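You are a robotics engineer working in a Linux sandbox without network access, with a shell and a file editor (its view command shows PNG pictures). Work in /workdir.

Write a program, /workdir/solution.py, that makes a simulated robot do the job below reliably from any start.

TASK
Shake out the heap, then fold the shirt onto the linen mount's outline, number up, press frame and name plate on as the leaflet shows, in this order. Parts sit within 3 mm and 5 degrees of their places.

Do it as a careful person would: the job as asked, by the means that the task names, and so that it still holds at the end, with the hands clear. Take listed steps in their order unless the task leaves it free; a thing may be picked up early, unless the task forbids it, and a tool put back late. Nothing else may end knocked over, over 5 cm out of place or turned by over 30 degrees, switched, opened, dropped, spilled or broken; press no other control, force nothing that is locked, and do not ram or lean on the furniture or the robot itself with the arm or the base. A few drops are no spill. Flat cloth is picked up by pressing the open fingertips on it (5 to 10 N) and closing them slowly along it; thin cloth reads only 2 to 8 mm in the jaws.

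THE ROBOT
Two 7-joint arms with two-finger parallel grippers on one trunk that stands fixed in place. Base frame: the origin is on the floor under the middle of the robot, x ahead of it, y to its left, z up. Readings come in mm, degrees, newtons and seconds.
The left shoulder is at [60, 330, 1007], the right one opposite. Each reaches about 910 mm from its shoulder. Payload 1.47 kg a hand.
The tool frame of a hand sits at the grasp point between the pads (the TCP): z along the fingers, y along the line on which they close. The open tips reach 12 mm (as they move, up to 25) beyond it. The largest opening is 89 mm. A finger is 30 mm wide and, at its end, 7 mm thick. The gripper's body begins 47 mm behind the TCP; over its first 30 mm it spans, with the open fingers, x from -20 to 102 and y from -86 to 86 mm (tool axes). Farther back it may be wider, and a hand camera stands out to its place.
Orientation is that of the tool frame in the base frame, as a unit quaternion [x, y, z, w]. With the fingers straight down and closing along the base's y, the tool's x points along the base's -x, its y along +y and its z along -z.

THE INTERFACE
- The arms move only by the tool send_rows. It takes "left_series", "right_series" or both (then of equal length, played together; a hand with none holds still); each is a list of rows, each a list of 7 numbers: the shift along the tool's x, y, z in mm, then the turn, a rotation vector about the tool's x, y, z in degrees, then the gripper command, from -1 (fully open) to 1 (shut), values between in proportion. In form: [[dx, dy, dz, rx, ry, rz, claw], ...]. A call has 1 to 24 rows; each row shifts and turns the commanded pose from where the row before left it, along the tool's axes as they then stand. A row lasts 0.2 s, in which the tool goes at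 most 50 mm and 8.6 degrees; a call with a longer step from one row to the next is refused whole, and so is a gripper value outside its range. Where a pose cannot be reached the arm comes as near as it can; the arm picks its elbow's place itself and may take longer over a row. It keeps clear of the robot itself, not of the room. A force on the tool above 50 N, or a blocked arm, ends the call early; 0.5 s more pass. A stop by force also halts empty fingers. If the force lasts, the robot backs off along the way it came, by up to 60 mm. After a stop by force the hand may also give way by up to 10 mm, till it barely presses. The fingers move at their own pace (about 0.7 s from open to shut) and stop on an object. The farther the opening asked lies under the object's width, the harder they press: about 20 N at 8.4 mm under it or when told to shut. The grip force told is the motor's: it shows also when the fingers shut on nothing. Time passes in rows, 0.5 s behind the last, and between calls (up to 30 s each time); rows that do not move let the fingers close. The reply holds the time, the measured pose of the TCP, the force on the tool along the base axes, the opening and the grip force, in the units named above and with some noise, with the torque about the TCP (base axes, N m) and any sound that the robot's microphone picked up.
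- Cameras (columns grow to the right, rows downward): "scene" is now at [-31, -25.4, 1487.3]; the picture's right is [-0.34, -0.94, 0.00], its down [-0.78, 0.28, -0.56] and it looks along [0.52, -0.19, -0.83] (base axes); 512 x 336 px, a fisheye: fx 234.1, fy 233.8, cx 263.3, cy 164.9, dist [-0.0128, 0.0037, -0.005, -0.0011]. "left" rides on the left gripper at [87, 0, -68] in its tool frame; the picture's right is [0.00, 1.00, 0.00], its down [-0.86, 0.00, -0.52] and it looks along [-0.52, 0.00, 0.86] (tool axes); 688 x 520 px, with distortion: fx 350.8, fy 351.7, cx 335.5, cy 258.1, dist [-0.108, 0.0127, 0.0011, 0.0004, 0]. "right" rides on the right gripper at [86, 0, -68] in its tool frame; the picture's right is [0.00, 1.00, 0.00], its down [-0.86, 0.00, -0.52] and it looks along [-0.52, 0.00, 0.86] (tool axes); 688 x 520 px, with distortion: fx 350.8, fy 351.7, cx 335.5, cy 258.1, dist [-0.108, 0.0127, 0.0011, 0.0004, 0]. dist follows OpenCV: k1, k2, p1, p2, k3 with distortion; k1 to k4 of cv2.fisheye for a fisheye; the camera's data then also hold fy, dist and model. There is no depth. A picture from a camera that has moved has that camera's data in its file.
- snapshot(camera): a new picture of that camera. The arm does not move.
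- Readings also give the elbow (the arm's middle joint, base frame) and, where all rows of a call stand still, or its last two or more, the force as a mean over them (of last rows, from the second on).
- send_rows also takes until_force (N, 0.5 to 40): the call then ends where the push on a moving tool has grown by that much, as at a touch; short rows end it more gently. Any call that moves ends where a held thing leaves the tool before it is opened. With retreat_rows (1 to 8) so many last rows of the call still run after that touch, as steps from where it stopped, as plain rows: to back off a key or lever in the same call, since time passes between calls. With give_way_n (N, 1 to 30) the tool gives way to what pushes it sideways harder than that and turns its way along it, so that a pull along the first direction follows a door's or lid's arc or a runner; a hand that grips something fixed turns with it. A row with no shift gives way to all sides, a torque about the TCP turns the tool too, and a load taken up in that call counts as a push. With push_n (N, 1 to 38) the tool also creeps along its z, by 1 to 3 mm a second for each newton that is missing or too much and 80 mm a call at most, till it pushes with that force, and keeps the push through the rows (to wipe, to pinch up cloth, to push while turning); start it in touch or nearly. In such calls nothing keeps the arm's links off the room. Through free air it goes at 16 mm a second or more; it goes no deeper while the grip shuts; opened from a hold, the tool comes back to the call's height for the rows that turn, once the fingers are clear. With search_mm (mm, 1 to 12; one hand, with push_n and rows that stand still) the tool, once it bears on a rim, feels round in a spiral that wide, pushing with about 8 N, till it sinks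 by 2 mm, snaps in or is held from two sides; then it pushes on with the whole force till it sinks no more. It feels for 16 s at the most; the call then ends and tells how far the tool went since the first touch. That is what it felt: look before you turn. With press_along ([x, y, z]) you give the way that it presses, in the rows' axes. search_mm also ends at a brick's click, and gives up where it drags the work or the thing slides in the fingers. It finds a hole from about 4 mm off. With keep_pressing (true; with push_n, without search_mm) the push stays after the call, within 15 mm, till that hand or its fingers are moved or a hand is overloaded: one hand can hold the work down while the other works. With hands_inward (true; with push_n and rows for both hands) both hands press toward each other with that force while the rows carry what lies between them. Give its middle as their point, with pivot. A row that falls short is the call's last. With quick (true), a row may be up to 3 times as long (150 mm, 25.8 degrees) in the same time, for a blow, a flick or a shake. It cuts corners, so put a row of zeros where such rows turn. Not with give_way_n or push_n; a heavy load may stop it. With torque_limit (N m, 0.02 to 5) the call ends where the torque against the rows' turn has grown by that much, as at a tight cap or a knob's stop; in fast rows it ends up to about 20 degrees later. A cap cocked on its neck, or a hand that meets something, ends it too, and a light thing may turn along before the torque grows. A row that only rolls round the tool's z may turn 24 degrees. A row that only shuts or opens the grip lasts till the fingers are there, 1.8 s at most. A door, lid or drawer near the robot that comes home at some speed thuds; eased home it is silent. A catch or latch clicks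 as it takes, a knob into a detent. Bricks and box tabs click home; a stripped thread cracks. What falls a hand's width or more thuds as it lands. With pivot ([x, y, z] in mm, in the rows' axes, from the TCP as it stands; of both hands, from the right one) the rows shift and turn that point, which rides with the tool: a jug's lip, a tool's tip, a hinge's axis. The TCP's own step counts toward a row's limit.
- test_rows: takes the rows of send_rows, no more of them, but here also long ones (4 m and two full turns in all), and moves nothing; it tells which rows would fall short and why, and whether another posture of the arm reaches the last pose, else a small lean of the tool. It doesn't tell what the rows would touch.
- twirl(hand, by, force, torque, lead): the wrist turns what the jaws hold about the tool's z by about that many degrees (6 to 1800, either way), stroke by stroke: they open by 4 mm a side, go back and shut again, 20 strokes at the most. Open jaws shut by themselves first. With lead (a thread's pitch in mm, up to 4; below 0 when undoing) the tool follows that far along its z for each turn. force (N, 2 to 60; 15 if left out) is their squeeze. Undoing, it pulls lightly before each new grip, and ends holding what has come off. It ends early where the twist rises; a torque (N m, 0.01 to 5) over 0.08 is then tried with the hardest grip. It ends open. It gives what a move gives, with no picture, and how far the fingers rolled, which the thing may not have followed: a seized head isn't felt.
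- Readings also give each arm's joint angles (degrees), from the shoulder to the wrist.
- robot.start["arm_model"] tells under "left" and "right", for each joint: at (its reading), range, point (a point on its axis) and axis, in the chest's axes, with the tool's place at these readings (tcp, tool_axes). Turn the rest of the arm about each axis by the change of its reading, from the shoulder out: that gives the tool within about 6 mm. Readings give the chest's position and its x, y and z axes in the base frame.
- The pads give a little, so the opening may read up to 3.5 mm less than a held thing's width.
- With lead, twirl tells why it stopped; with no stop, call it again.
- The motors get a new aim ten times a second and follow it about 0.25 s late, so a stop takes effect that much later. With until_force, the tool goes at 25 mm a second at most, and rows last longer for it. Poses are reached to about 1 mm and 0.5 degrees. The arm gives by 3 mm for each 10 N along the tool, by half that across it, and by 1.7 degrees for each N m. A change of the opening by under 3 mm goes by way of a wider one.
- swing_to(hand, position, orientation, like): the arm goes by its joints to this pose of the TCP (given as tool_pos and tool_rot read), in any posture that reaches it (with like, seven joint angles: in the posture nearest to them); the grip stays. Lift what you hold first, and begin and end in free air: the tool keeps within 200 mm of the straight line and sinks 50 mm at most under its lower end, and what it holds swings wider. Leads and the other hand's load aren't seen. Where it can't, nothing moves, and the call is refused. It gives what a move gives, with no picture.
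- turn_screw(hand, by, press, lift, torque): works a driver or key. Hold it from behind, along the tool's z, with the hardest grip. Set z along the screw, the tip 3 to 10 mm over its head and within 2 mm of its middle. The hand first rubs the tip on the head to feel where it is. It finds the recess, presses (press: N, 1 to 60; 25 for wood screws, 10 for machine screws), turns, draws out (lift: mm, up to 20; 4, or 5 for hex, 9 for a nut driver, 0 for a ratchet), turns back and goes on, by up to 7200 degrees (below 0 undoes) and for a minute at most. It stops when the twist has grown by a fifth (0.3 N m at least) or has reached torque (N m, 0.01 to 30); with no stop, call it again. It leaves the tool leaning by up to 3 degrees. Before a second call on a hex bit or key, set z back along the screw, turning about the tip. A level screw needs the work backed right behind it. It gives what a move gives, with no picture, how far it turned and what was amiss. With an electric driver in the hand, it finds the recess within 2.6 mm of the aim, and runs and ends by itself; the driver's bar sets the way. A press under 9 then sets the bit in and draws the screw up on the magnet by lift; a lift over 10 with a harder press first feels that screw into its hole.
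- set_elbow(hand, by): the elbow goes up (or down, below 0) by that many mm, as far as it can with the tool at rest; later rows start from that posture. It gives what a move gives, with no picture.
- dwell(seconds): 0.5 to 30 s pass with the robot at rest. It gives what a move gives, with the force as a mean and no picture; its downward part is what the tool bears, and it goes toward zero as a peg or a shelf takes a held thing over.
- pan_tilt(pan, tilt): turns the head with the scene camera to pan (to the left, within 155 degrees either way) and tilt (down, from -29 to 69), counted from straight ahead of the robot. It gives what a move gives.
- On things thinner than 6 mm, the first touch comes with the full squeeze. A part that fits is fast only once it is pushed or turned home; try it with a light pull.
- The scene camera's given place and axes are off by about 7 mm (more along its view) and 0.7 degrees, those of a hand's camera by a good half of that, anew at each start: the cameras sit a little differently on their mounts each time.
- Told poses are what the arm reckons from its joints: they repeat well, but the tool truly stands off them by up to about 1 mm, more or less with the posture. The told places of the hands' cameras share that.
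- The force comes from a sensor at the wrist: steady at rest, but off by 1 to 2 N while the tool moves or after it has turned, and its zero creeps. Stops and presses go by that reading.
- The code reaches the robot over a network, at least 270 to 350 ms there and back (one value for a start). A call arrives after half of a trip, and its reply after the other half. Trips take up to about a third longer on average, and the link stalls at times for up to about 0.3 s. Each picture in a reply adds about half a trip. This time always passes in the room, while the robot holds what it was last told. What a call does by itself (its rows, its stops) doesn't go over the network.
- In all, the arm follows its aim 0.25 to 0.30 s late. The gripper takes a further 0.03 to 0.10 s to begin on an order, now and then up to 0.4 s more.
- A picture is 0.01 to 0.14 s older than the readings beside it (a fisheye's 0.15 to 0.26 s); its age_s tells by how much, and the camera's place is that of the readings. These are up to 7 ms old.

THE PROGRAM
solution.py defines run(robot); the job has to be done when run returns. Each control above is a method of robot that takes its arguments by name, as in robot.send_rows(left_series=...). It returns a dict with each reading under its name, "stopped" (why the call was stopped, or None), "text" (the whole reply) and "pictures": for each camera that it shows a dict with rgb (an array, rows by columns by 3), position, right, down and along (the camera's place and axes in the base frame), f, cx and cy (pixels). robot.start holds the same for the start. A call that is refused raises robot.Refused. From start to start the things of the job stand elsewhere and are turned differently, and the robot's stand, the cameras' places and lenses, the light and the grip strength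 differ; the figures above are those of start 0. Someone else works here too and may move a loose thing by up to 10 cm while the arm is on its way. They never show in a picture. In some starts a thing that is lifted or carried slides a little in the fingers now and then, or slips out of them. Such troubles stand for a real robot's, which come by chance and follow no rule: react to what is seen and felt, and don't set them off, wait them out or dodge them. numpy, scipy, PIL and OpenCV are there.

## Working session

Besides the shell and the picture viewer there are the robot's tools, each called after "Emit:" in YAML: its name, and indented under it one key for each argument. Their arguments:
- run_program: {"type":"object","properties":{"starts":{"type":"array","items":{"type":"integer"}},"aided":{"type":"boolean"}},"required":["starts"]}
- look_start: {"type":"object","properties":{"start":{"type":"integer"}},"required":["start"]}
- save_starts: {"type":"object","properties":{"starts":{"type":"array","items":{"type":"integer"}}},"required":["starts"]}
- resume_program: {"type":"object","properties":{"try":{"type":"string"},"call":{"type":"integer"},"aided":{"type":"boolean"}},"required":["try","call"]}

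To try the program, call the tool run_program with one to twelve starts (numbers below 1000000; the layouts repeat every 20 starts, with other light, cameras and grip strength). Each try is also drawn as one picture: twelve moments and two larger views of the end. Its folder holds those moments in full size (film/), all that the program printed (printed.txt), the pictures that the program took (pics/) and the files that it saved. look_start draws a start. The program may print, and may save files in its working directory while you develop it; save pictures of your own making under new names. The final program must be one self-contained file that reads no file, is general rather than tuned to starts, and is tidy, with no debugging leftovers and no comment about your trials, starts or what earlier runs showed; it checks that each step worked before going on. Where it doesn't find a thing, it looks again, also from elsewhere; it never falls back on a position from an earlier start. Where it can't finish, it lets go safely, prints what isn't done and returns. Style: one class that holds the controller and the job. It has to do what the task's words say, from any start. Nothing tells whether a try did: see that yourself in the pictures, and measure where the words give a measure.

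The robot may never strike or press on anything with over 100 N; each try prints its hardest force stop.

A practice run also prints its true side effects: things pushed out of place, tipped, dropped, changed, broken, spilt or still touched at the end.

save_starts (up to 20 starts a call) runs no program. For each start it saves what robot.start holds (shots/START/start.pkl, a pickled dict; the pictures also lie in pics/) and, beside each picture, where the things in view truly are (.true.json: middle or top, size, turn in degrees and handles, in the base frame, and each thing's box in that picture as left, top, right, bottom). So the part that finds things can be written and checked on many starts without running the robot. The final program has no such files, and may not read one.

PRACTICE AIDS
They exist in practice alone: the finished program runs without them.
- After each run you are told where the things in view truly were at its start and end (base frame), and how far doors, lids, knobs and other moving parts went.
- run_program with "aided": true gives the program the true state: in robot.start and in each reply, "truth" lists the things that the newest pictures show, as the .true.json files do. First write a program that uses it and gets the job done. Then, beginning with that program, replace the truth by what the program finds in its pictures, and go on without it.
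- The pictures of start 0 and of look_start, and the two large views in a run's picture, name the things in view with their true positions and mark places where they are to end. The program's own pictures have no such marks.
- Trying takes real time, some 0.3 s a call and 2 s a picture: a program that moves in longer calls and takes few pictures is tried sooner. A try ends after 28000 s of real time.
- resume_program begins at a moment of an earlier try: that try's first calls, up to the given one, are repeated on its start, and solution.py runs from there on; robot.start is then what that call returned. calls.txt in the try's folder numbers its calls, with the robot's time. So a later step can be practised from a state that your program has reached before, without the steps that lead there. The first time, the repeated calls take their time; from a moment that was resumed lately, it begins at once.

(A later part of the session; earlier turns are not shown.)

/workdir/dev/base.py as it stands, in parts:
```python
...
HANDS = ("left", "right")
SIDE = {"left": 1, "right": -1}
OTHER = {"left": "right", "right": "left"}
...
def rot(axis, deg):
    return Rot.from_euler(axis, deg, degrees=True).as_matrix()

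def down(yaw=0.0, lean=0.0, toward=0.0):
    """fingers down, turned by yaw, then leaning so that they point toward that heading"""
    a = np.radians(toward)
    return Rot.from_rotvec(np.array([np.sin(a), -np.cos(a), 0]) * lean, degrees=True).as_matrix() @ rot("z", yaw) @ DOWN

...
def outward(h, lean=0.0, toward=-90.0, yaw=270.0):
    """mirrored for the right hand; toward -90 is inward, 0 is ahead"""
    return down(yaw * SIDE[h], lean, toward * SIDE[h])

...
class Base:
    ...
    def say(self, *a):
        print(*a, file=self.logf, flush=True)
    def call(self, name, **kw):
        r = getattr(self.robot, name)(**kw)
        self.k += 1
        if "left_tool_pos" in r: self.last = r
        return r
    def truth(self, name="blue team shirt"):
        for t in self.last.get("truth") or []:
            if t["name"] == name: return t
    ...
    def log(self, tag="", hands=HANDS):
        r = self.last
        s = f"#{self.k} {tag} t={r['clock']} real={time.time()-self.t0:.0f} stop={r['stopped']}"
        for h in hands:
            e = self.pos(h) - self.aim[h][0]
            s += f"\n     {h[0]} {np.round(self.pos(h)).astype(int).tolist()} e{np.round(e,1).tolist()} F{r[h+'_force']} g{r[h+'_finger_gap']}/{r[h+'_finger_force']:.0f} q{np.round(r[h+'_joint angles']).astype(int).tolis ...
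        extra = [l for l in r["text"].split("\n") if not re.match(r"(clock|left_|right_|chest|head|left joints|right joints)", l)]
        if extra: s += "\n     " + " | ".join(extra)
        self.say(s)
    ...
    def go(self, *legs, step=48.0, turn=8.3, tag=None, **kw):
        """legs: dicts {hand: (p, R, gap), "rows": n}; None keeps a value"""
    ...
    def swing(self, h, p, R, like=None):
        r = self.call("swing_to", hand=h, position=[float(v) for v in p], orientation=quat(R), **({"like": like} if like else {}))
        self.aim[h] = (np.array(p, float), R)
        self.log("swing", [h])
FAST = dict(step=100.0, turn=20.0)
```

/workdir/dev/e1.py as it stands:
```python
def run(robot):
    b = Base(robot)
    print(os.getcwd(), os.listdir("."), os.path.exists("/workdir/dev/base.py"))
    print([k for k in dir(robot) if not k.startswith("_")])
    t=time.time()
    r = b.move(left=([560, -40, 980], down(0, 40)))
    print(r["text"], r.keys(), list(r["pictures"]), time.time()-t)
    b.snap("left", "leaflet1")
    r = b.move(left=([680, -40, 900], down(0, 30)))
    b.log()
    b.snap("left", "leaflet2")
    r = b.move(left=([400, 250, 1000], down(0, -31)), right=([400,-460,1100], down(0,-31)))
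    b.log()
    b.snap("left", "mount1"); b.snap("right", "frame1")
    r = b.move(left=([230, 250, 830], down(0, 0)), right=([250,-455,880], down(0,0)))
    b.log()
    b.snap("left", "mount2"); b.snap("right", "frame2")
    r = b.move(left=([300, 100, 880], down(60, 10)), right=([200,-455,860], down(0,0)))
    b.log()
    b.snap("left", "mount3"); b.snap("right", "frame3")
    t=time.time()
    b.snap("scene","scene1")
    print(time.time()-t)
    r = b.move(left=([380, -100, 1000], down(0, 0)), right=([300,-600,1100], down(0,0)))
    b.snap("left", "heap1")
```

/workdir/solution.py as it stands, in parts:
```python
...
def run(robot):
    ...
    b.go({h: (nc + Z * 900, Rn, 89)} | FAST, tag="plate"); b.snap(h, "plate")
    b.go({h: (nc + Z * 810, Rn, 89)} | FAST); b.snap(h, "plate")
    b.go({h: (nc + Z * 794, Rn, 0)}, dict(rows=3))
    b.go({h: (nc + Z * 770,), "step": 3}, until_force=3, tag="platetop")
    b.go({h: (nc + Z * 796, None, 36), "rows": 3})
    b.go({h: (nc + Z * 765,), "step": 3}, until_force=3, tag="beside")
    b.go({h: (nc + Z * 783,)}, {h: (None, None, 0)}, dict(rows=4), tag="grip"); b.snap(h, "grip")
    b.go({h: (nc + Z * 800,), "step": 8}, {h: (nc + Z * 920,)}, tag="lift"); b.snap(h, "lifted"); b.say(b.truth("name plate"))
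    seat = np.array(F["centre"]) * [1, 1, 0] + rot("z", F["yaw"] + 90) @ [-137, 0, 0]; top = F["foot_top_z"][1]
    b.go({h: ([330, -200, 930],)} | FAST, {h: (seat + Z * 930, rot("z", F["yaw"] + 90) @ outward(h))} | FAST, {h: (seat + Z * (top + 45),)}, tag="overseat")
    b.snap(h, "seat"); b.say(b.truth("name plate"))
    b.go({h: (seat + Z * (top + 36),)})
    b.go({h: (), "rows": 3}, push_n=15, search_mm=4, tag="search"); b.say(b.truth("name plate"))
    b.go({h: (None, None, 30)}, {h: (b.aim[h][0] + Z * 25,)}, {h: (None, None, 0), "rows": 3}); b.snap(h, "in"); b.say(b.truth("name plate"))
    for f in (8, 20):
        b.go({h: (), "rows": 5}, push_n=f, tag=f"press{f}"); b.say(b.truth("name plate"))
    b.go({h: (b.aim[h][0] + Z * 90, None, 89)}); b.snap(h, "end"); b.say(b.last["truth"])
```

View /tmp/a.png

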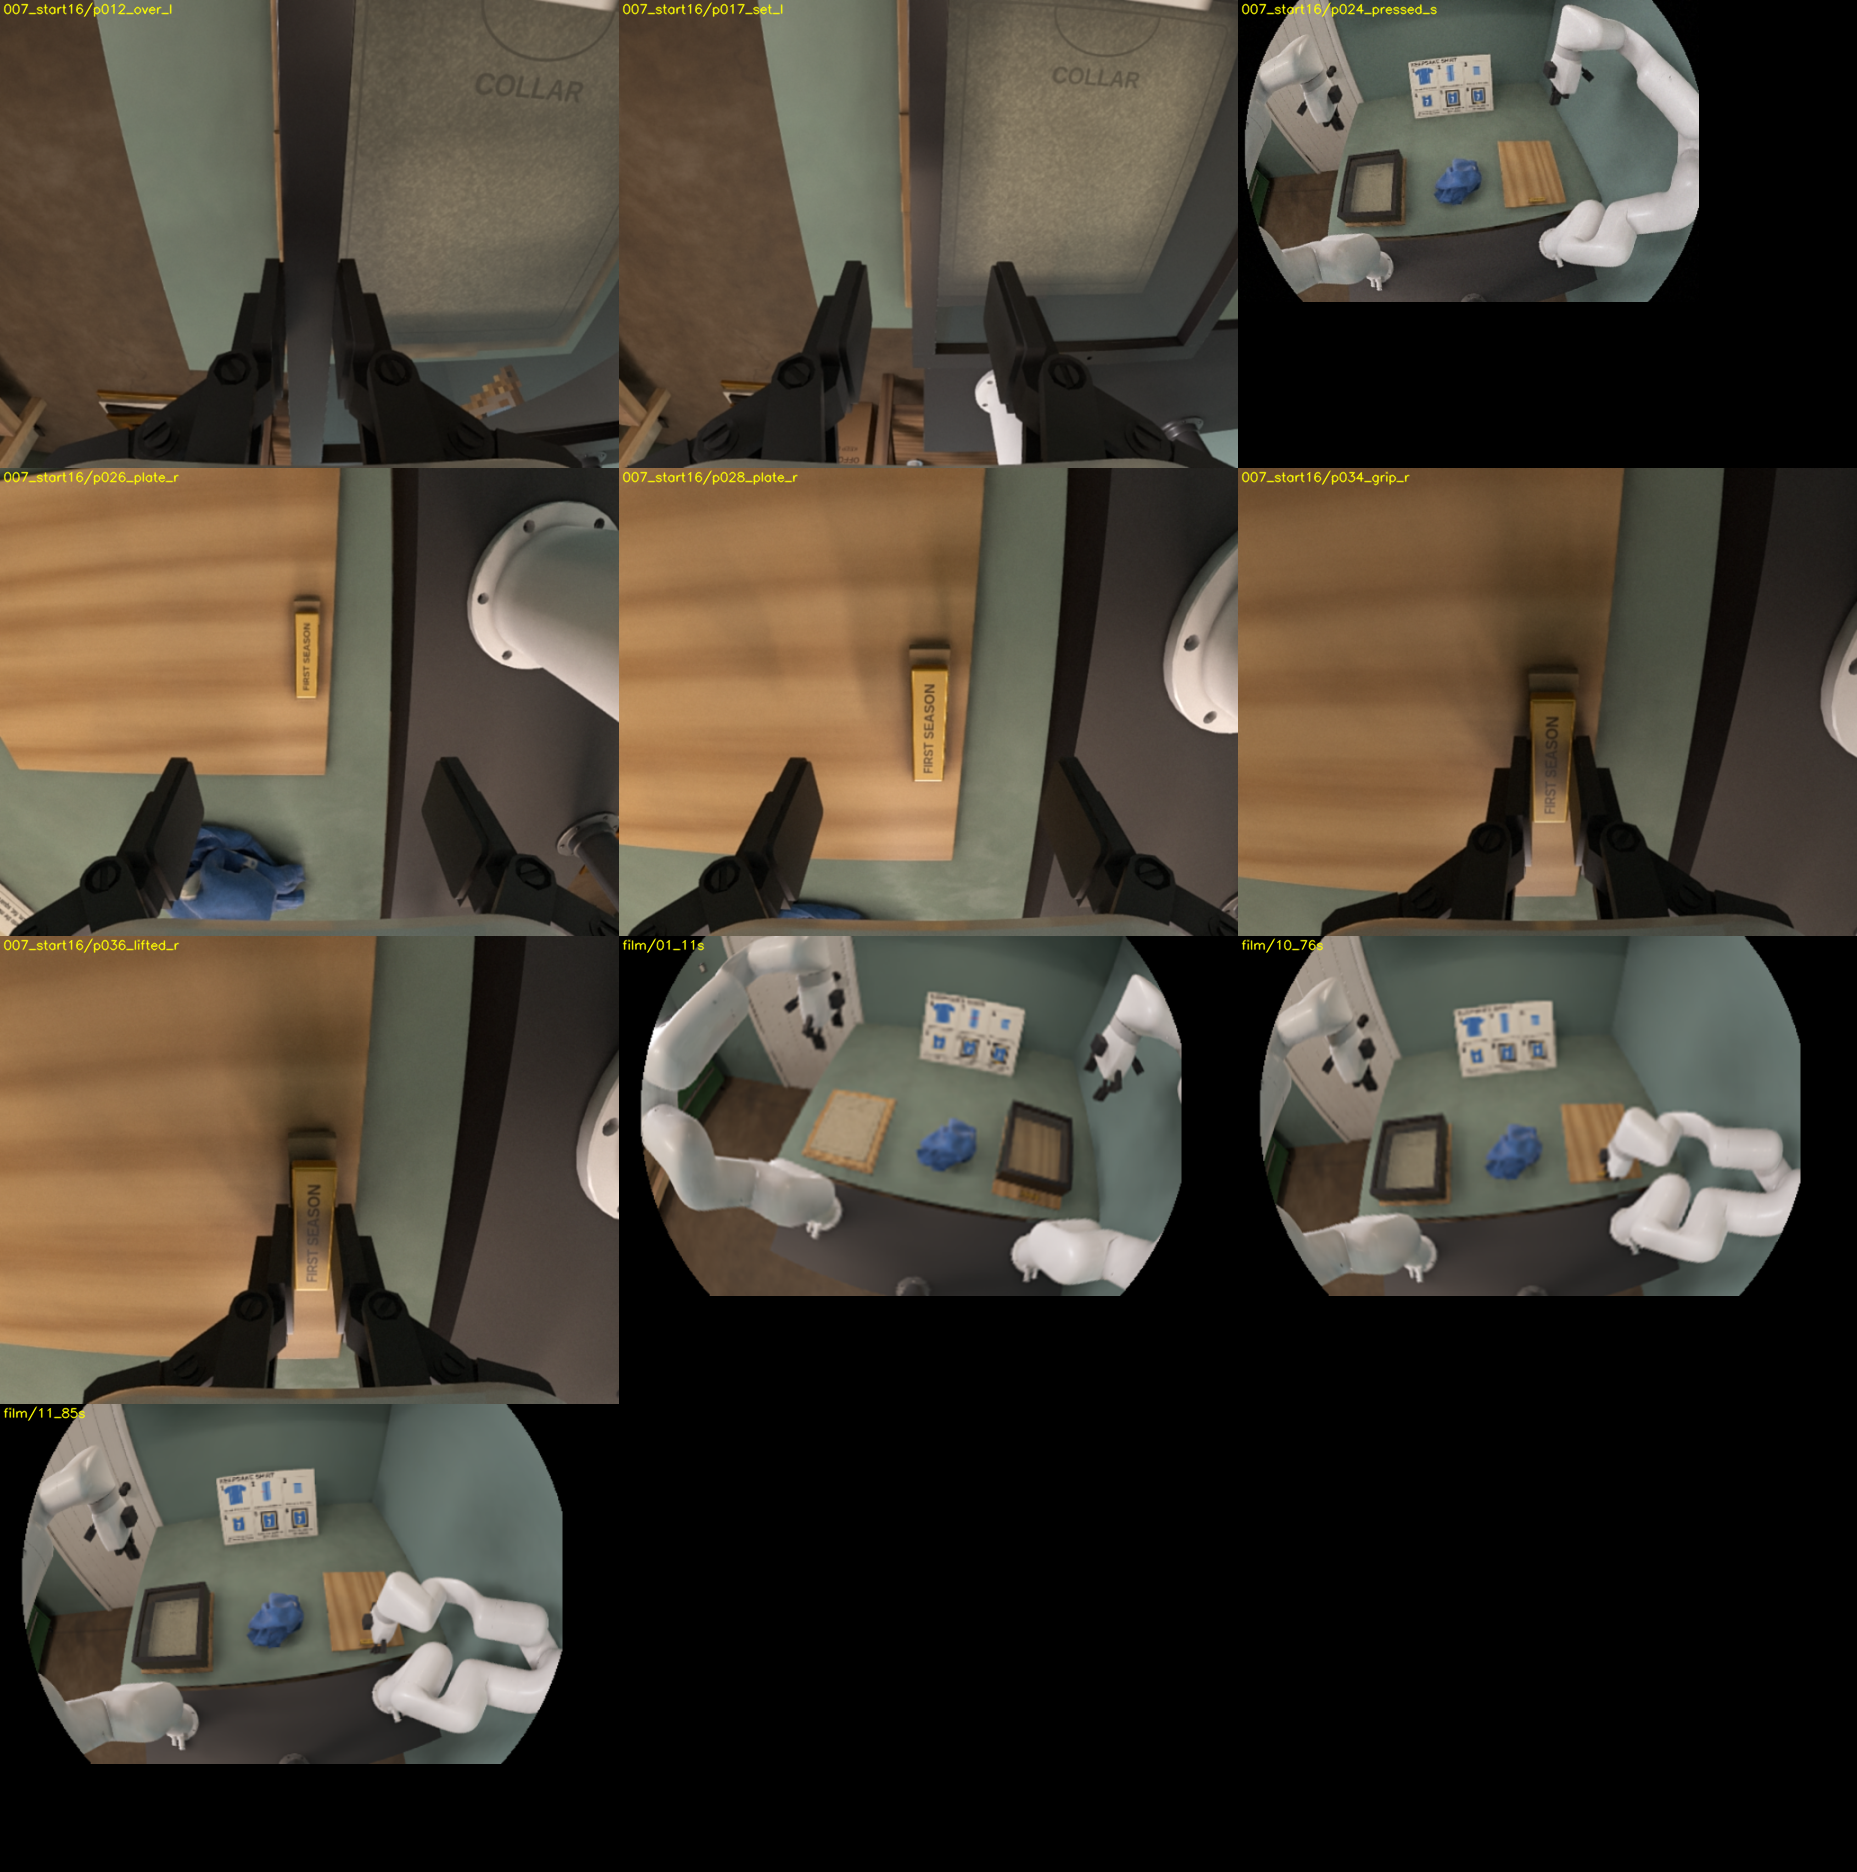

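View /workdir/runs/007_start16/film.png

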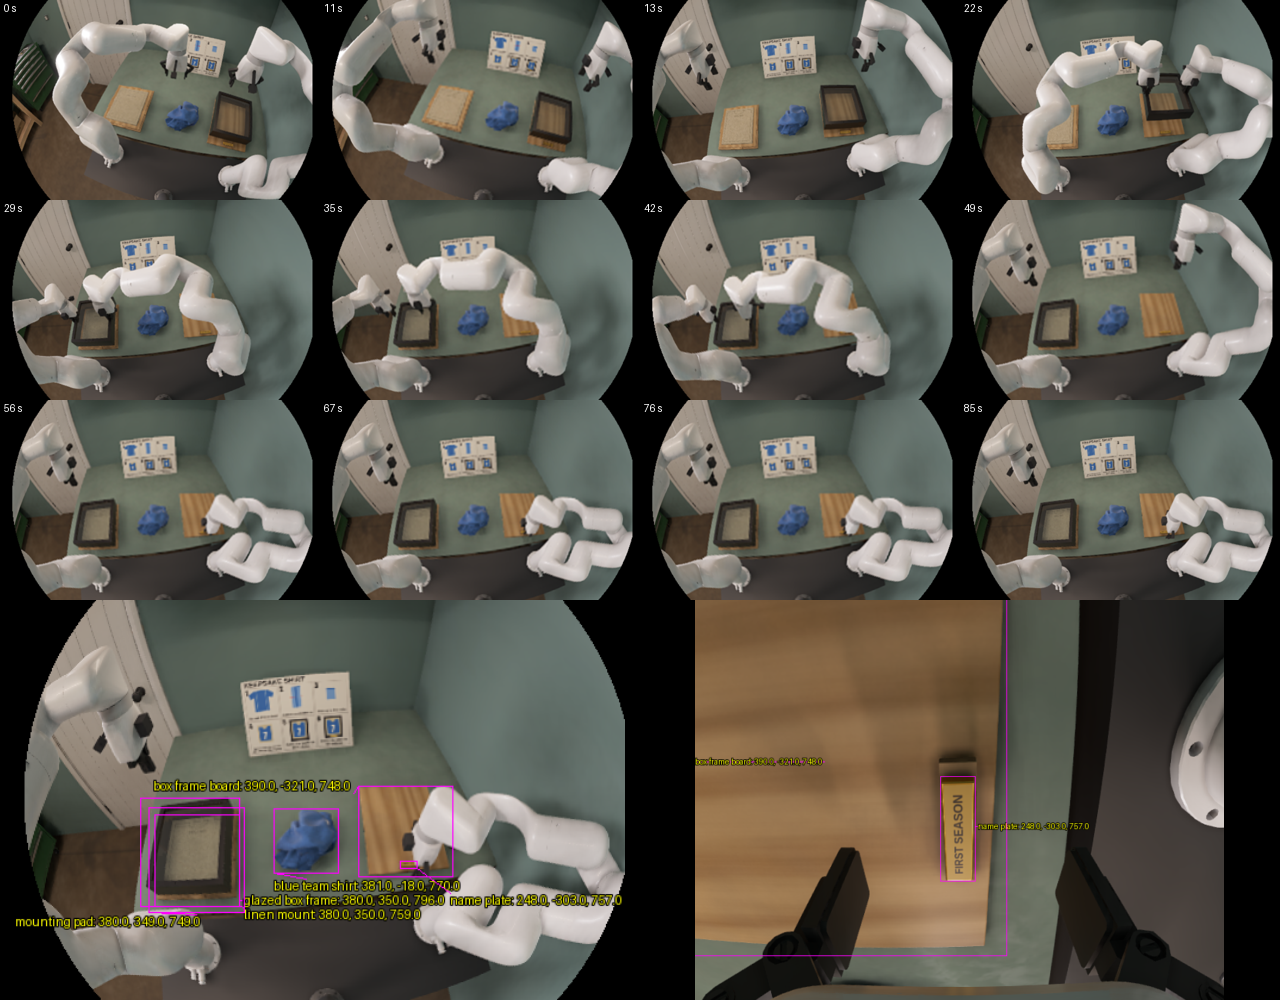

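```bash
cd /workdir; python3 - <<'E'
s=open('dev/base.py').read()
s=s.replace("""q{np.round(r[h+'_joint angles']).astype(int).tolist()}\"""","""q{np.round(r[h+'_joint angles']).astype(int).tolist()} el{np.round(r[h+'_elbow']).astype(int).tolist()}\"""")
s=s.replace("""    def corners(self):""","""    def tell(self, *names):
        for n in names:
            t = self.truth(n)
            self.say("   true", n, t and (t["centre"], t["yaw"], t["tilt"], t["foot_top_z"]))
    def corners(self):""")
open('dev/base.py','w').write(s)
E
cat > dev/e7.py <<'E'
PARK = {h: ([400, 330 * SIDE[h], 1150], outward(h)) for h in HANDS}
FR, NP = "glazed box frame", "name plate"
def run(robot):
    b = Base(robot)
    for h in HANDS: b.swing(h, *PARK[h], like=[10, -20, 0, 110, 0, 90, 95])
    b.call("pan_tilt", pan=-8, tilt=52)
    b.snap("scene", "start")
    def pose(n):
        t = b.truth(n); return np.array(t["centre"]) * [1, 1, 0], rot("z", t["yaw"] + 90)
    off, poff = {16: ((0, 1.5), (0, 0)), 9: ((1.5, 0), (1.5, 0)), 11: ((0, 3), (0, 1.5)), 7: ((3, 0), (0, 3)), 5: ((0, 0), (3, 0)), 36: ((4, 4), (2, 2))}[b.sid]
    fc, Rf = pose(FR); mc, _ = pose("linen mount"); nc, Rn = pose(NP)
    b.go({h: ([400, 330 * SIDE[h] - 60, 1100], down(180)) for h in HANDS} | FAST, tag="mid")
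    if fc[1] < -380:
        h = "right"; g = fc + Rf @ [0, 117, 0]; R = Rf @ down(180); d = np.array([95.0, 0, 0]) * 0 + Y * 60
        b.go({h: (g + Z * 930, R, 45)} | FAST, {h: (g + Z * 857,)}, {h: (g + Z * 837,), "step": 10}, {h: (None, None, 0)}, dict(rows=3), tag="grip1")
        b.go({h: (g + Z * 843,), "step": 3}, {h: (g + Z * 843 + d,), "step": 15}, dict(rows=2), tag="slide"); b.tell(FR, "box frame board", NP)
        b.go({h: (g + Z * 837,), "step": 3}, {h: (None, None, 45), "rows": 3}, {h: (g + d + Z * 950,)}, PARK | FAST)
        b.snap("scene", "slid"); b.tell(FR, "box frame board", NP)
        fc, Rf = pose(FR)
        # second leg: left hand on the near wall, right hand on the right wall
        G = {"left": (np.array([-137, 100, 841.5]), outward("left", 30)), "right": (np.array([115, -117, 837.0]), down(180))}
        def at(c, R, dz=0, gap=None): return {h: (c + R @ G[h][0] + Z * dz, R @ G[h][1], gap) for h in HANDS}
        b.go({"right": ([420, -400, 1100], down(180)), "left": ([400, 50, 1100], outward("left", 30))} | FAST, at(fc, Rf, 70, 45) | FAST, at(fc, Rf, 20), at(fc, Rf) | dict(step=10), at(fc, Rf, gap=0), dict(rows=3), tag="grip2")
        c2 = np.array([430, -250, 0.0])
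        b.go(at(fc, Rf, 10) | dict(step=5), at(fc, Rf, 105) | dict(step=20), at(c2, np.eye(3), 105) | dict(step=25), dict(rows=2), tag="carry2"); b.snap("scene", "carry"); b.tell(FR)
        b.go(at(fc, Rf, 105) | dict(step=25), at(fc + Y * 50, Rf, 10) | dict(step=20), at(fc + Y * 50, Rf, 0) | dict(step=4), at(fc + Y * 50, Rf, 0, 45), dict(rows=2), at(fc + Y * 50, Rf, 70), tag="down2")
        b.go({"left": ([400, 50, 1050], down(180)), "right": ([400, -400, 1050], down(180))} | FAST)
        b.snap("scene", "slid"); b.tell(FR, "box frame board", NP)
        fc, Rf = pose(FR)
    G = {h: (np.array([0, 117 * SIDE[h], 837.0]), down(180)) for h in HANDS}
    def at(c, R, dz=0, gap=None): return {h: (c + R @ G[h][0] + Z * dz, R @ G[h][1], gap) for h in HANDS}
    tgt = mc + [*off, 0]; I = np.eye(3)
    if fc[1] < -400: G["left"] = (np.array([-90, 117, 837.0]), down(180)); G["right"] = (np.array([90, -117, 837.0]), down(180))
    b.go(at(fc + Y * 50, Rf, 70, 45) | FAST, at(fc, Rf, 25), at(fc, Rf) | dict(step=10), at(fc, Rf, gap=0), dict(rows=3), tag="grip")
    b.go(at(fc, Rf, 10) | dict(step=5), at(fc + Y * 30, Rf, 40) | dict(step=20), at(fc + Y * 70, Rf, 110) | dict(step=25), at(tgt, I, 110) | dict(step=35), at(tgt, I, 25) | dict(step=20), dict(rows=3), tag="over"); b.tell(FR)
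    b.go(at(tgt, I, 0) | dict(step=2), until_force=6, tag="touch"); b.tell(FR)
    snap = "snap" in b.last["text"]
    for f in (10, 20):
        if snap: break
        b.go({h: () for h in HANDS} | dict(rows=5), push_n=f, tag=f"push{f}"); b.tell(FR); snap = "snap" in b.last["text"]
    if not snap:
        b.go({h: (b.aim[h][0] + Z * 3,) for h in HANDS}, tag="ease")
        dz = b.aim["left"][0][2] - 837
        b.go(at(mc, I, dz) | dict(step=1), tag="centre"); b.go(at(mc, I, 0) | dict(step=2), until_force=6, tag="touch"); b.tell(FR)
    b.go({h: (None, None, 45) for h in HANDS}, dict(rows=2), {h: (b.aim[h][0] + Z * 80,) for h in HANDS}, {h: ([400, 330 * SIDE[h], 1100], down(180)) for h in HANDS} | FAST, tag="open")
    b.snap("scene", "pressed"); b.tell(FR, NP)
    nc, Rn = pose(NP); fc, Rf = pose(FR)
    h = "left" if mc[1] > 300 else "right"
    Rg = outward(h, 30, -90, 90); Rn = Rn @ Rg
    b.go({OTHER[h]: ([450, 400 * SIDE[OTHER[h]], 1150],), h: ([380, nc[1], 980], Rn, 36)} | FAST, {h: (nc + Z * 850, Rn, 36)} | FAST, tag="plate"); b.snap(h, "plate")
    b.go({h: (nc + Z * 800,)}, {h: (nc + Z * 784,), "step": 8}, {h: (None, None, 0)}, dict(rows=4), tag="grip"); b.snap(h, "grip")
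    b.go({h: (nc + Z * 800,), "step": 8}, {h: (nc + Z * 900,)}, tag="lift"); b.snap(h, "lifted"); b.tell(NP)
    seat = fc + Rf @ [-137, 0, 0] + [*poff, 0]; top = 832
    b.go({h: ([380, (nc[1] + seat[1]) / 2 if h == "left" else -250, 930],)}, {h: (seat + Z * 930, Rf @ Rg)}, {h: (seat + Z * (top + 45),)}, tag="overseat")
    b.snap(h, "seat"); b.tell(NP)
    b.go({h: (seat + Z * (top + 35),), "step": 5})
    b.go({h: (), "rows": 3}, push_n=12, search_mm=5, press_along=[float(v) for v in b.aim[h][1].T @ -Z], tag="search"); b.tell(NP)
    b.snap(h, "in")
    b.go({h: (None, None, 30)}, dict(rows=2), {h: (b.aim[h][0] + Z * 15,)}, {h: (None, None, 0), "rows": 3}, tag="open"); b.snap(h, "in"); b.tell(NP)
    b.go({h: (b.aim[h][0] - Z * 20,), "step": 2}, until_force=15, tag="press"); b.tell(NP)
    b.go({h: (b.aim[h][0] + Z * 60, None, 60)}); b.snap(h, "end"); b.tell(NP, FR)
E
cat dev/base.py dev/e7.py > solution.py
```

```text
(no output)
```

Emit:
run_program:
  starts: [16,9,11,7,5,36]
  aided: true

```text
start 16: the program ran to its end; ended at 65 s after 27 calls; force stops 0; side effects: none; picture: runs/008_start16/film.png
truly, at the start (base frame, mm): blue team shirt middle [381.0, -18.0, 770.0], its own corners (two of the hem, then the upper outer ends) [[451.0, -11.0, 742.0], [397.0, -17.0, 741.0], [345.0, 83.0, 741.0], [441.0, -94.0, 741.0]], the middle of its top edge [296.0, 8.0, 744.0], 20% lying open; glazed box frame middle [421.0, -324.0, 787.0], turned -97.0 degrees; name plate middle [248.0, -303.0, 757.0], turned -97.0 degrees; box frame board middle [390.0, -321.0, 748.0], turned -97.0 degrees; linen mount middle [380.0, 349.0, 759.0], turned -90.0 degrees; mounting pad middle [380.0, 349.0, 749.0], turned -90.0 degrees; shirt leaflet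 middle [889.0, -31.0, 873.0], turned -91.0 degrees
truly, at the end (base frame, mm): blue team shirt middle [381.0, -18.0, 770.0], its own corners (two of the hem, then the upper outer ends) [[451.0, -11.0, 742.0], [397.0, -17.0, 741.0], [345.0, 83.0, 741.0], [441.0, -94.0, 741.0]], the middle of its top edge [296.0, 8.0, 744.0], 20% lying open; glazed box frame middle [380.0, 350.0, 796.0], turned -90.0 degrees; name plate middle [243.0, 350.0, 832.0], turned -90.0 degrees; linen mount middle [380.0, 350.0, 759.0], turned -90.0 degrees; mounting pad middle [380.0, 349.0, 749.0], turned -90.0 degrees; box frame board middle [391.0, -320.0, 748.0], turned -97.0 degrees

start 9: the program ran to its end; ended at 98 s after 39 calls; force stops 0; side effects: none; picture: runs/008_start9/film.png
truly, at the start (base frame, mm): blue team shirt middle [382.0, -118.0, 770.0], its own corners (two of the hem, then the upper outer ends) [[452.0, -111.0, 742.0], [397.0, -117.0, 741.0], [345.0, -17.0, 741.0], [441.0, -194.0, 741.0]], the middle of its top edge [296.0, -92.0, 744.0], 20% lying open; glazed box frame middle [420.0, -423.0, 787.0], turned -82.0 degrees; name plate middle [248.0, -446.0, 757.0], turned -82.0 degrees; linen mount middle [380.0, 249.0, 759.0], turned -90.0 degrees; mounting pad middle [380.0, 249.0, 749.0], turned -90.0 degrees
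truly, at the end (base frame, mm): blue team shirt middle [382.0, -118.0, 770.0], its own corners (two of the hem, then the upper outer ends) [[452.0, -111.0, 742.0], [397.0, -117.0, 741.0], [345.0, -17.0, 741.0], [441.0, -194.0, 741.0]], the middle of its top edge [296.0, -92.0, 744.0], 20% lying open; glazed box frame middle [381.0, 250.0, 796.0], turned -90.0 degrees; name plate middle [243.0, 250.0, 832.0], turned -90.0 degrees; linen mount middle [381.0, 250.0, 759.0], turned -90.0 degrees; mounting pad middle [380.0, 249.0, 749.0], turned -90.0 degrees

start 11: the program ran to its end; ended at 104 s after 43 calls; force stops 0; side effects: none; picture: runs/008_start11/film.png
truly, at the start (base frame, mm): blue team shirt middle [382.0, -118.0, 770.0], its own corners (two of the hem, then the upper outer ends) [[452.0, -111.0, 742.0], [397.0, -117.0, 741.0], [345.0, -17.0, 741.0], [441.0, -194.0, 741.0]], the middle of its top edge [296.0, -92.0, 744.0], 20% lying open; glazed box frame middle [407.0, -440.0, 787.0], turned -97.0 degrees; name plate middle [234.0, -419.0, 757.0], turned -97.0 degrees; linen mount middle [380.0, 249.0, 759.0], turned -90.0 degrees; mounting pad middle [380.0, 249.0, 749.0], turned -90.0 degrees
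truly, at the end (base frame, mm): blue team shirt middle [382.0, -118.0, 770.0], its own corners (two of the hem, then the upper outer ends) [[452.0, -111.0, 742.0], [397.0, -117.0, 741.0], [345.0, -17.0, 741.0], [441.0, -194.0, 741.0]], the middle of its top edge [296.0, -92.0, 744.0], 20% lying open; glazed box frame middle [379.0, 249.0, 796.0], turned -90.0 degrees; name plate middle [242.0, 248.0, 832.0], turned -90.0 degrees; linen mount middle [379.0, 249.0, 759.0], turned -90.0 degrees; mounting pad middle [380.0, 249.0, 749.0], turned -90.0 degrees

start 7: the program ran to its end; ended at 43 s after 17 calls; force stops 0; side effects: none; picture: runs/008_start7/film.png
truly, at the start (base frame, mm): blue team shirt middle [398.0, -193.0, 770.0], its own corners (two of the hem, then the upper outer ends) [[329.0, -201.0, 742.0], [383.0, -195.0, 741.0], [435.0, -295.0, 741.0], [339.0, -118.0, 741.0]], the middle of its top edge [484.0, -220.0, 744.0], 20% lying open; glazed box frame middle [416.0, -560.0, 787.0], turned -92.0 degrees; name plate middle [242.0, -554.0, 757.0], turned -92.0 degrees; linen mount middle [380.0, 149.0, 759.0], turned -90.0 degrees; mounting pad middle [380.0, 149.0, 749.0], turned -90.0 degrees; box frame board middle [385.0, -559.0, 748.0], turned -92.0 degrees
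truly, at the end (base frame, mm): blue team shirt middle [398.0, -193.0, 770.0], its own corners (two of the hem, then the upper outer ends) [[329.0, -201.0, 742.0], [383.0, -195.0, 741.0], [435.0, -295.0, 741.0], [339.0, -118.0, 741.0]], the middle of its top edge [484.0, -220.0, 744.0], 20% lying open; glazed box frame middle [407.0, -534.0, 787.0], turned -94.0 degrees; box frame board middle [385.0, -559.0, 748.0], turned -92.0 degrees

start 5: the program ran to its end; ended at 59 s after 19 calls; force stops 0; side effects: none; picture: runs/008_start5/film.png
truly, at the start (base frame, mm): blue team shirt middle [399.0, -193.0, 770.0], its own corners (two of the hem, then the upper outer ends) [[329.0, -201.0, 742.0], [383.0, -195.0, 741.0], [435.0, -295.0, 741.0], [339.0, -118.0, 741.0]], the middle of its top edge [484.0, -219.0, 744.0], 20% lying open; glazed box frame middle [414.0, -541.0, 787.0], turned -80.0 degrees; name plate middle [243.0, -570.0, 757.0], turned -80.0 degrees; linen mount middle [380.0, 149.0, 759.0], turned -90.0 degrees; mounting pad middle [380.0, 149.0, 749.0], turned -90.0 degrees
truly, at the end (base frame, mm): blue team shirt middle [399.0, -193.0, 770.0], its own corners (two of the hem, then the upper outer ends) [[329.0, -201.0, 742.0], [383.0, -195.0, 741.0], [435.0, -295.0, 741.0], [339.0, -118.0, 741.0]], the middle of its top edge [484.0, -219.0, 744.0], 20% lying open; glazed box frame middle [416.0, -539.0, 787.0], turned -80.0 degrees; name plate middle [243.0, -570.0, 757.0], turned -80.0 degrees; box frame board middle [384.0, -546.0, 748.0], turned -80.0 degrees

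start 36: the program ran to its end; ended at 158 s after 45 calls; force stops 1, the hardest at 50 N; side effects: none; picture: runs/008_start36/film.png
truly, at the start (base frame, mm): blue team shirt middle [381.0, -18.0, 770.0], its own corners (two of the hem, then the upper outer ends) [[451.0, -11.0, 742.0], [397.0, -17.0, 741.0], [345.0, 83.0, 741.0], [441.0, -94.0, 741.0]], the middle of its top edge [296.0, 8.0, 744.0], 20% lying open; glazed box frame middle [421.0, -324.0, 787.0], turned -97.0 degrees; name plate middle [248.0, -303.0, 757.0], turned -97.0 degrees; box frame board middle [390.0, -321.0, 748.0], turned -97.0 degrees; linen mount middle [380.0, 349.0, 759.0], turned -90.0 degrees; mounting pad middle [380.0, 349.0, 749.0], turned -90.0 degrees
truly, at the end (base frame, mm): blue team shirt middle [381.0, -18.0, 770.0], its own corners (two of the hem, then the upper outer ends) [[451.0, -11.0, 742.0], [397.0, -17.0, 741.0], [345.0, 83.0, 741.0], [441.0, -94.0, 741.0]], the middle of its top edge [296.0, 8.0, 744.0], 20% lying open; glazed box frame middle [440.0, -303.0, 787.0], turned -96.0 degrees; name plate middle [248.0, -303.0, 757.0], turned -97.0 degrees; box frame board middle [390.0, -321.0, 748.0], turned -97.0 degrees
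```

```bash
cd /workdir; for s in 9 ; do echo == $s; grep -v "pic p" runs/008_start$s/log.txt | sed 's/; the commanded pose.*//' | cut -c1-190 | tail -n +8; done
```

```text
== 9
#6 grip1 t=15.4 real=16 stop=None
     r [404, -307, 837] e[0.2, 0.1, 0.4] F[0.8, -4.4, 0.8] g18.0/24 q[26, -12, -22, 153, -7, 39, 1] el[57, -354, 1304]
#7 slide t=17.9 real=20 stop=None
     r [404, -247, 843] e[0.3, 0.5, 0.3] F[-0.3, -4.5, -2.0] g18.0/24 q[30, -11, -16, 151, -4, 40, 9] el[63, -345, 1304]
   true glazed box frame ([420.0, -362.0, 790.0], -82.0, 1, [751.0, 829.0])
   true box frame board ([390.0, -427.0, 748.0], -82.0, 0, [740.0, 757.0])
   true name plate ([248.0, -446.0, 757.0], -82.0, 0, [751.0, 763.0])
   true glazed box frame ([421.0, -421.0, 787.0], -82.0, 0, [751.0, 823.0])
   true box frame board ([390.0, -427.0, 748.0], -82.0, 0, [740.0, 757.0])
   true name plate ([248.0, -446.0, 757.0], -82.0, 0, [751.0, 763.0])
#11 grip2 t=32.1 real=41 stop=None
     l [274, -341, 843] e[2.7, 0.3, 1.2] F[3.0, -1.5, 0.0] g18.0/24 q[69, 38, 3, 98, 12, 16, 159] el[135, 123, 1208]
     r [554, -523, 847] e[2.5, -2.5, 10.2] F[-1.4, -4.5, 17.0] g0.0/18 q[13, 24, -37, 112, 19, 49, -42] el[220, -327, 1258]
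#12 carry2 t=33.9 real=45 stop=stopped in row 5 (right hand): the held thing left the tool
     l [271, -341, 871] e[-22.4, -190.8, -75.6] F[-0.6, -1.0, -3.8] g18.0/24 q[70, 35, 3, 97, 12, 20, 160] el[130, 132, 1218]
     r [549, -518, 859] e[3.9, -150.9, -83.4] F[1.3, -5.1, 3.6] g0.0/17 q[13, 22, -37, 113, 17, 51, -41] el[210, -327, 1264]
     stopped in row 5 (right hand): the held thing left the tool
   true glazed box frame ([418.0, -421.0, 802.0], -82.0, 5, [751.0, 853.0])
#14 down2 t=43.9 real=61 stop=None
     l [272, -291, 910] e[0.6, -0.2, -1.3] F[-0.2, -1.5, -1.4] g44.9/0 q[70, 23, 1, 108, 13, 20, 157] el[115, 178, 1257]
     r [550, -469, 904] e[-1.4, 1.8, -2.6] F[0.3, -4.5, 0.7] g43.9/0 q[18, 14, -36, 113, 9, 56, -31] el[176, -325, 1281]
   true glazed box frame ([419.0, -379.0, 787.0], -85.0, 0, [751.0, 823.0])
   true box frame board ([390.0, -427.0, 748.0], -82.0, 0, [740.0, 757.0])
   true name plate ([248.0, -446.0, 757.0], -82.0, 0, [751.0, 763.0])
#17 grip t=50.3 real=71 stop=None
     l [410, -262, 837] e[1.2, 0.1, 0.1] F[-3.0, -2.1, -2.1] g18.0/24 q[56, 54, 7, 58, -7, 69, 68] el[205, 106, 1139]
     r [427, -495, 836] e[-1.8, 0.6, -0.5] F[-0.7, -4.3, 4.9] g18.0/24 q[22, 0, -46, 141, 0, 40, -29] el[108, -351, 1300]
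#19 over t=58.7 real=89 stop=None
     l [382, 366, 865] e[0.0, 0.5, 2.6] F[-2.7, 1.9, -6.1] g18.0/24 q[21, -22, -28, 155, -15, 45, 5] el[5, 377, 1296]
     r [378, 133, 860] e[-3.0, 0.9, -1.5] F[1.1, -9.5, -1.1] g18.0/23 q[54, 24, 1, 103, 0, 53, 55] el[157, -193, 1253]
   true glazed box frame ([381.0, 250.0, 813.0], -90.0, 1, [774.0, 852.0])
#20 touch t=61.5 real=94 stop=stopped in row 10 (right hand): the force on the tool changed by as much as was asked
     l [380, 366, 850] e[-1.3, 0.5, 13.1] F[-0.3, 2.7, -2.7] g18.0/24 q[21, -20, -28, 156, -14, 42, 5] el[16, 374, 1298]
     r [377, 133, 847] e[-4.2, 0.6, 9.6] F[1.2, -3.7, -0.9] g18.0/24 q[54, 25, 1, 104, 0, 51, 56] el[160, -190, 1250]
     stopped in row 10 (right hand): the force on the tool changed by as much as was asked
   true glazed box frame ([380.0, 250.0, 798.0], -90.0, 1, [760.0, 837.0])
#21 push10 t=63.4 real=99 stop=None
     l [381, 367, 846] e[0.6, 0.4, -3.8] F[-5.4, 6.4, 6.0] g18.0/24 q[21, -19, -29, 156, -14, 41, 4] el[20, 373, 1299]
     r [377, 133, 846] e[0.1, 0.8, -1.0] F[-2.1, -7.3, 8.1] g18.0/24 q[54, 25, 1, 104, -1, 51, 56] el[160, -188, 1249]
     heard: snap
   true glazed box frame ([381.0, 250.0, 796.0], -90.0, 0, [760.0, 832.0])
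#22 open t=66.5 real=103 stop=None
     l [401, 328, 1095] e[1.2, -1.5, -4.7] F[0.4, -0.2, -0.3] g44.9/0 q[23, -28, -17, 121, -8, 86, 9] el[-19, 380, 1290]
     r [401, -332, 1091] e[0.9, -1.8, -9.0] F[0.1, 0.1, 0.0] g44.9/0 q[32, -30, -24, 122, -11, 86, 12] el[-17, -404, 1285]
   true glazed box frame ([381.0, 250.0, 796.0], -90.0, 0, [760.0, 832.0])
   true name plate ([248.0, -446.0, 757.0], -82.0, 0, [751.0, 763.0])
#24 plate t=69.7 real=108 stop=None
     l [450, 401, 1150] e[0.4, 1.0, 0.1] F[-0.1, -0.1, 0.2] g44.9/0 q[21, -16, -25, 101, -7, 93, -4] el[37, 363, 1302]
     r [247, -447, 851] e[-0.7, -0.9, 1.4] F[-0.5, 1.0, 0.2] g35.7/0 q[29, -70, -77, 153, -40, 83, -101] el[-153, -507, 1116]
#26 grip t=73.5 real=114 stop=None
     r [248, -448, 786] e[0.0, -2.1, 1.8] F[1.4, 1.4, 0.6] g16.0/24 q[33, -69, -91, 154, -50, 75, -102] el[-141, -523, 1112]
#28 lift t=75.9 real=120 stop=None
     r [248, -448, 902] e[0.0, -1.6, 2.2] F[-0.3, 0.9, -0.6] g16.0/24 q[29, -71, -68, 149, -32, 89, -99] el[-153, -504, 1121]
   true name plate ([248.0, -446.0, 874.0], -82.0, 0, [868.0, 879.0])
#30 overseat t=81.1 real=129 stop=None
     r [244, 248, 875] e[-1.7, -1.9, -1.7] F[0.0, 0.5, -0.9] g16.0/24 q[120, 30, -52, 115, 68, 32, -69] el[11, -159, 1246]
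   true name plate ([245.0, 249.0, 847.0], -90.0, 0, [841.0, 853.0])
#33 search t=88.2 real=142 stop=stopped in row 3 (right hand): it sank and bears again, or is held from two sides
     r [242, 249, 861] e[-3.8, -1.2, -6.4] F[0.0, 0.8, 0.8] g16.0/24 q[118, 31, -49, 115, 70, 30, -70] el[11, -153, 1241]
     the right tool went since the first touch: [-2.0, 0.7, -5.4] | stopped in row 3 (right hand): it sank and bears again, or is held from two sides
   true name plate ([243.0, 250.0, 833.0], -90.0, 0, [827.0, 838.0])
#35 open t=92.0 real=148 stop=None
     r [242, 249, 875] e[0.2, 0.3, -0.8] F[-0.2, 0.6, 0.2] g0.0/18 q[119, 29, -51, 115, 67, 31, -68] el[12, -160, 1247]
   true name plate ([243.0, 250.0, 832.0], -90.0, 0, [827.0, 838.0])
#37 press t=95.5 real=152 stop=stopped in row 10 (right hand): the force on the tool changed by as much as was asked
     r [242, 248, 866] e[0.5, -0.3, 10.6] F[-0.2, -0.6, 1.0] g0.0/18 q[118, 30, -49, 115, 68, 30, -69] el[14, -156, 1244]
     heard: snap, pop | stopped in row 10 (right hand): the force on the tool changed by as much as was asked
   true name plate ([243.0, 250.0, 832.0], -90.0, 0, [827.0, 838.0])
   true name plate ([243.0, 250.0, 832.0], -90.0, 0, [827.0, 838.0])
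   true glazed box frame ([381.0, 250.0, 796.0], -90.0, 0, [760.0, 832.0])
```

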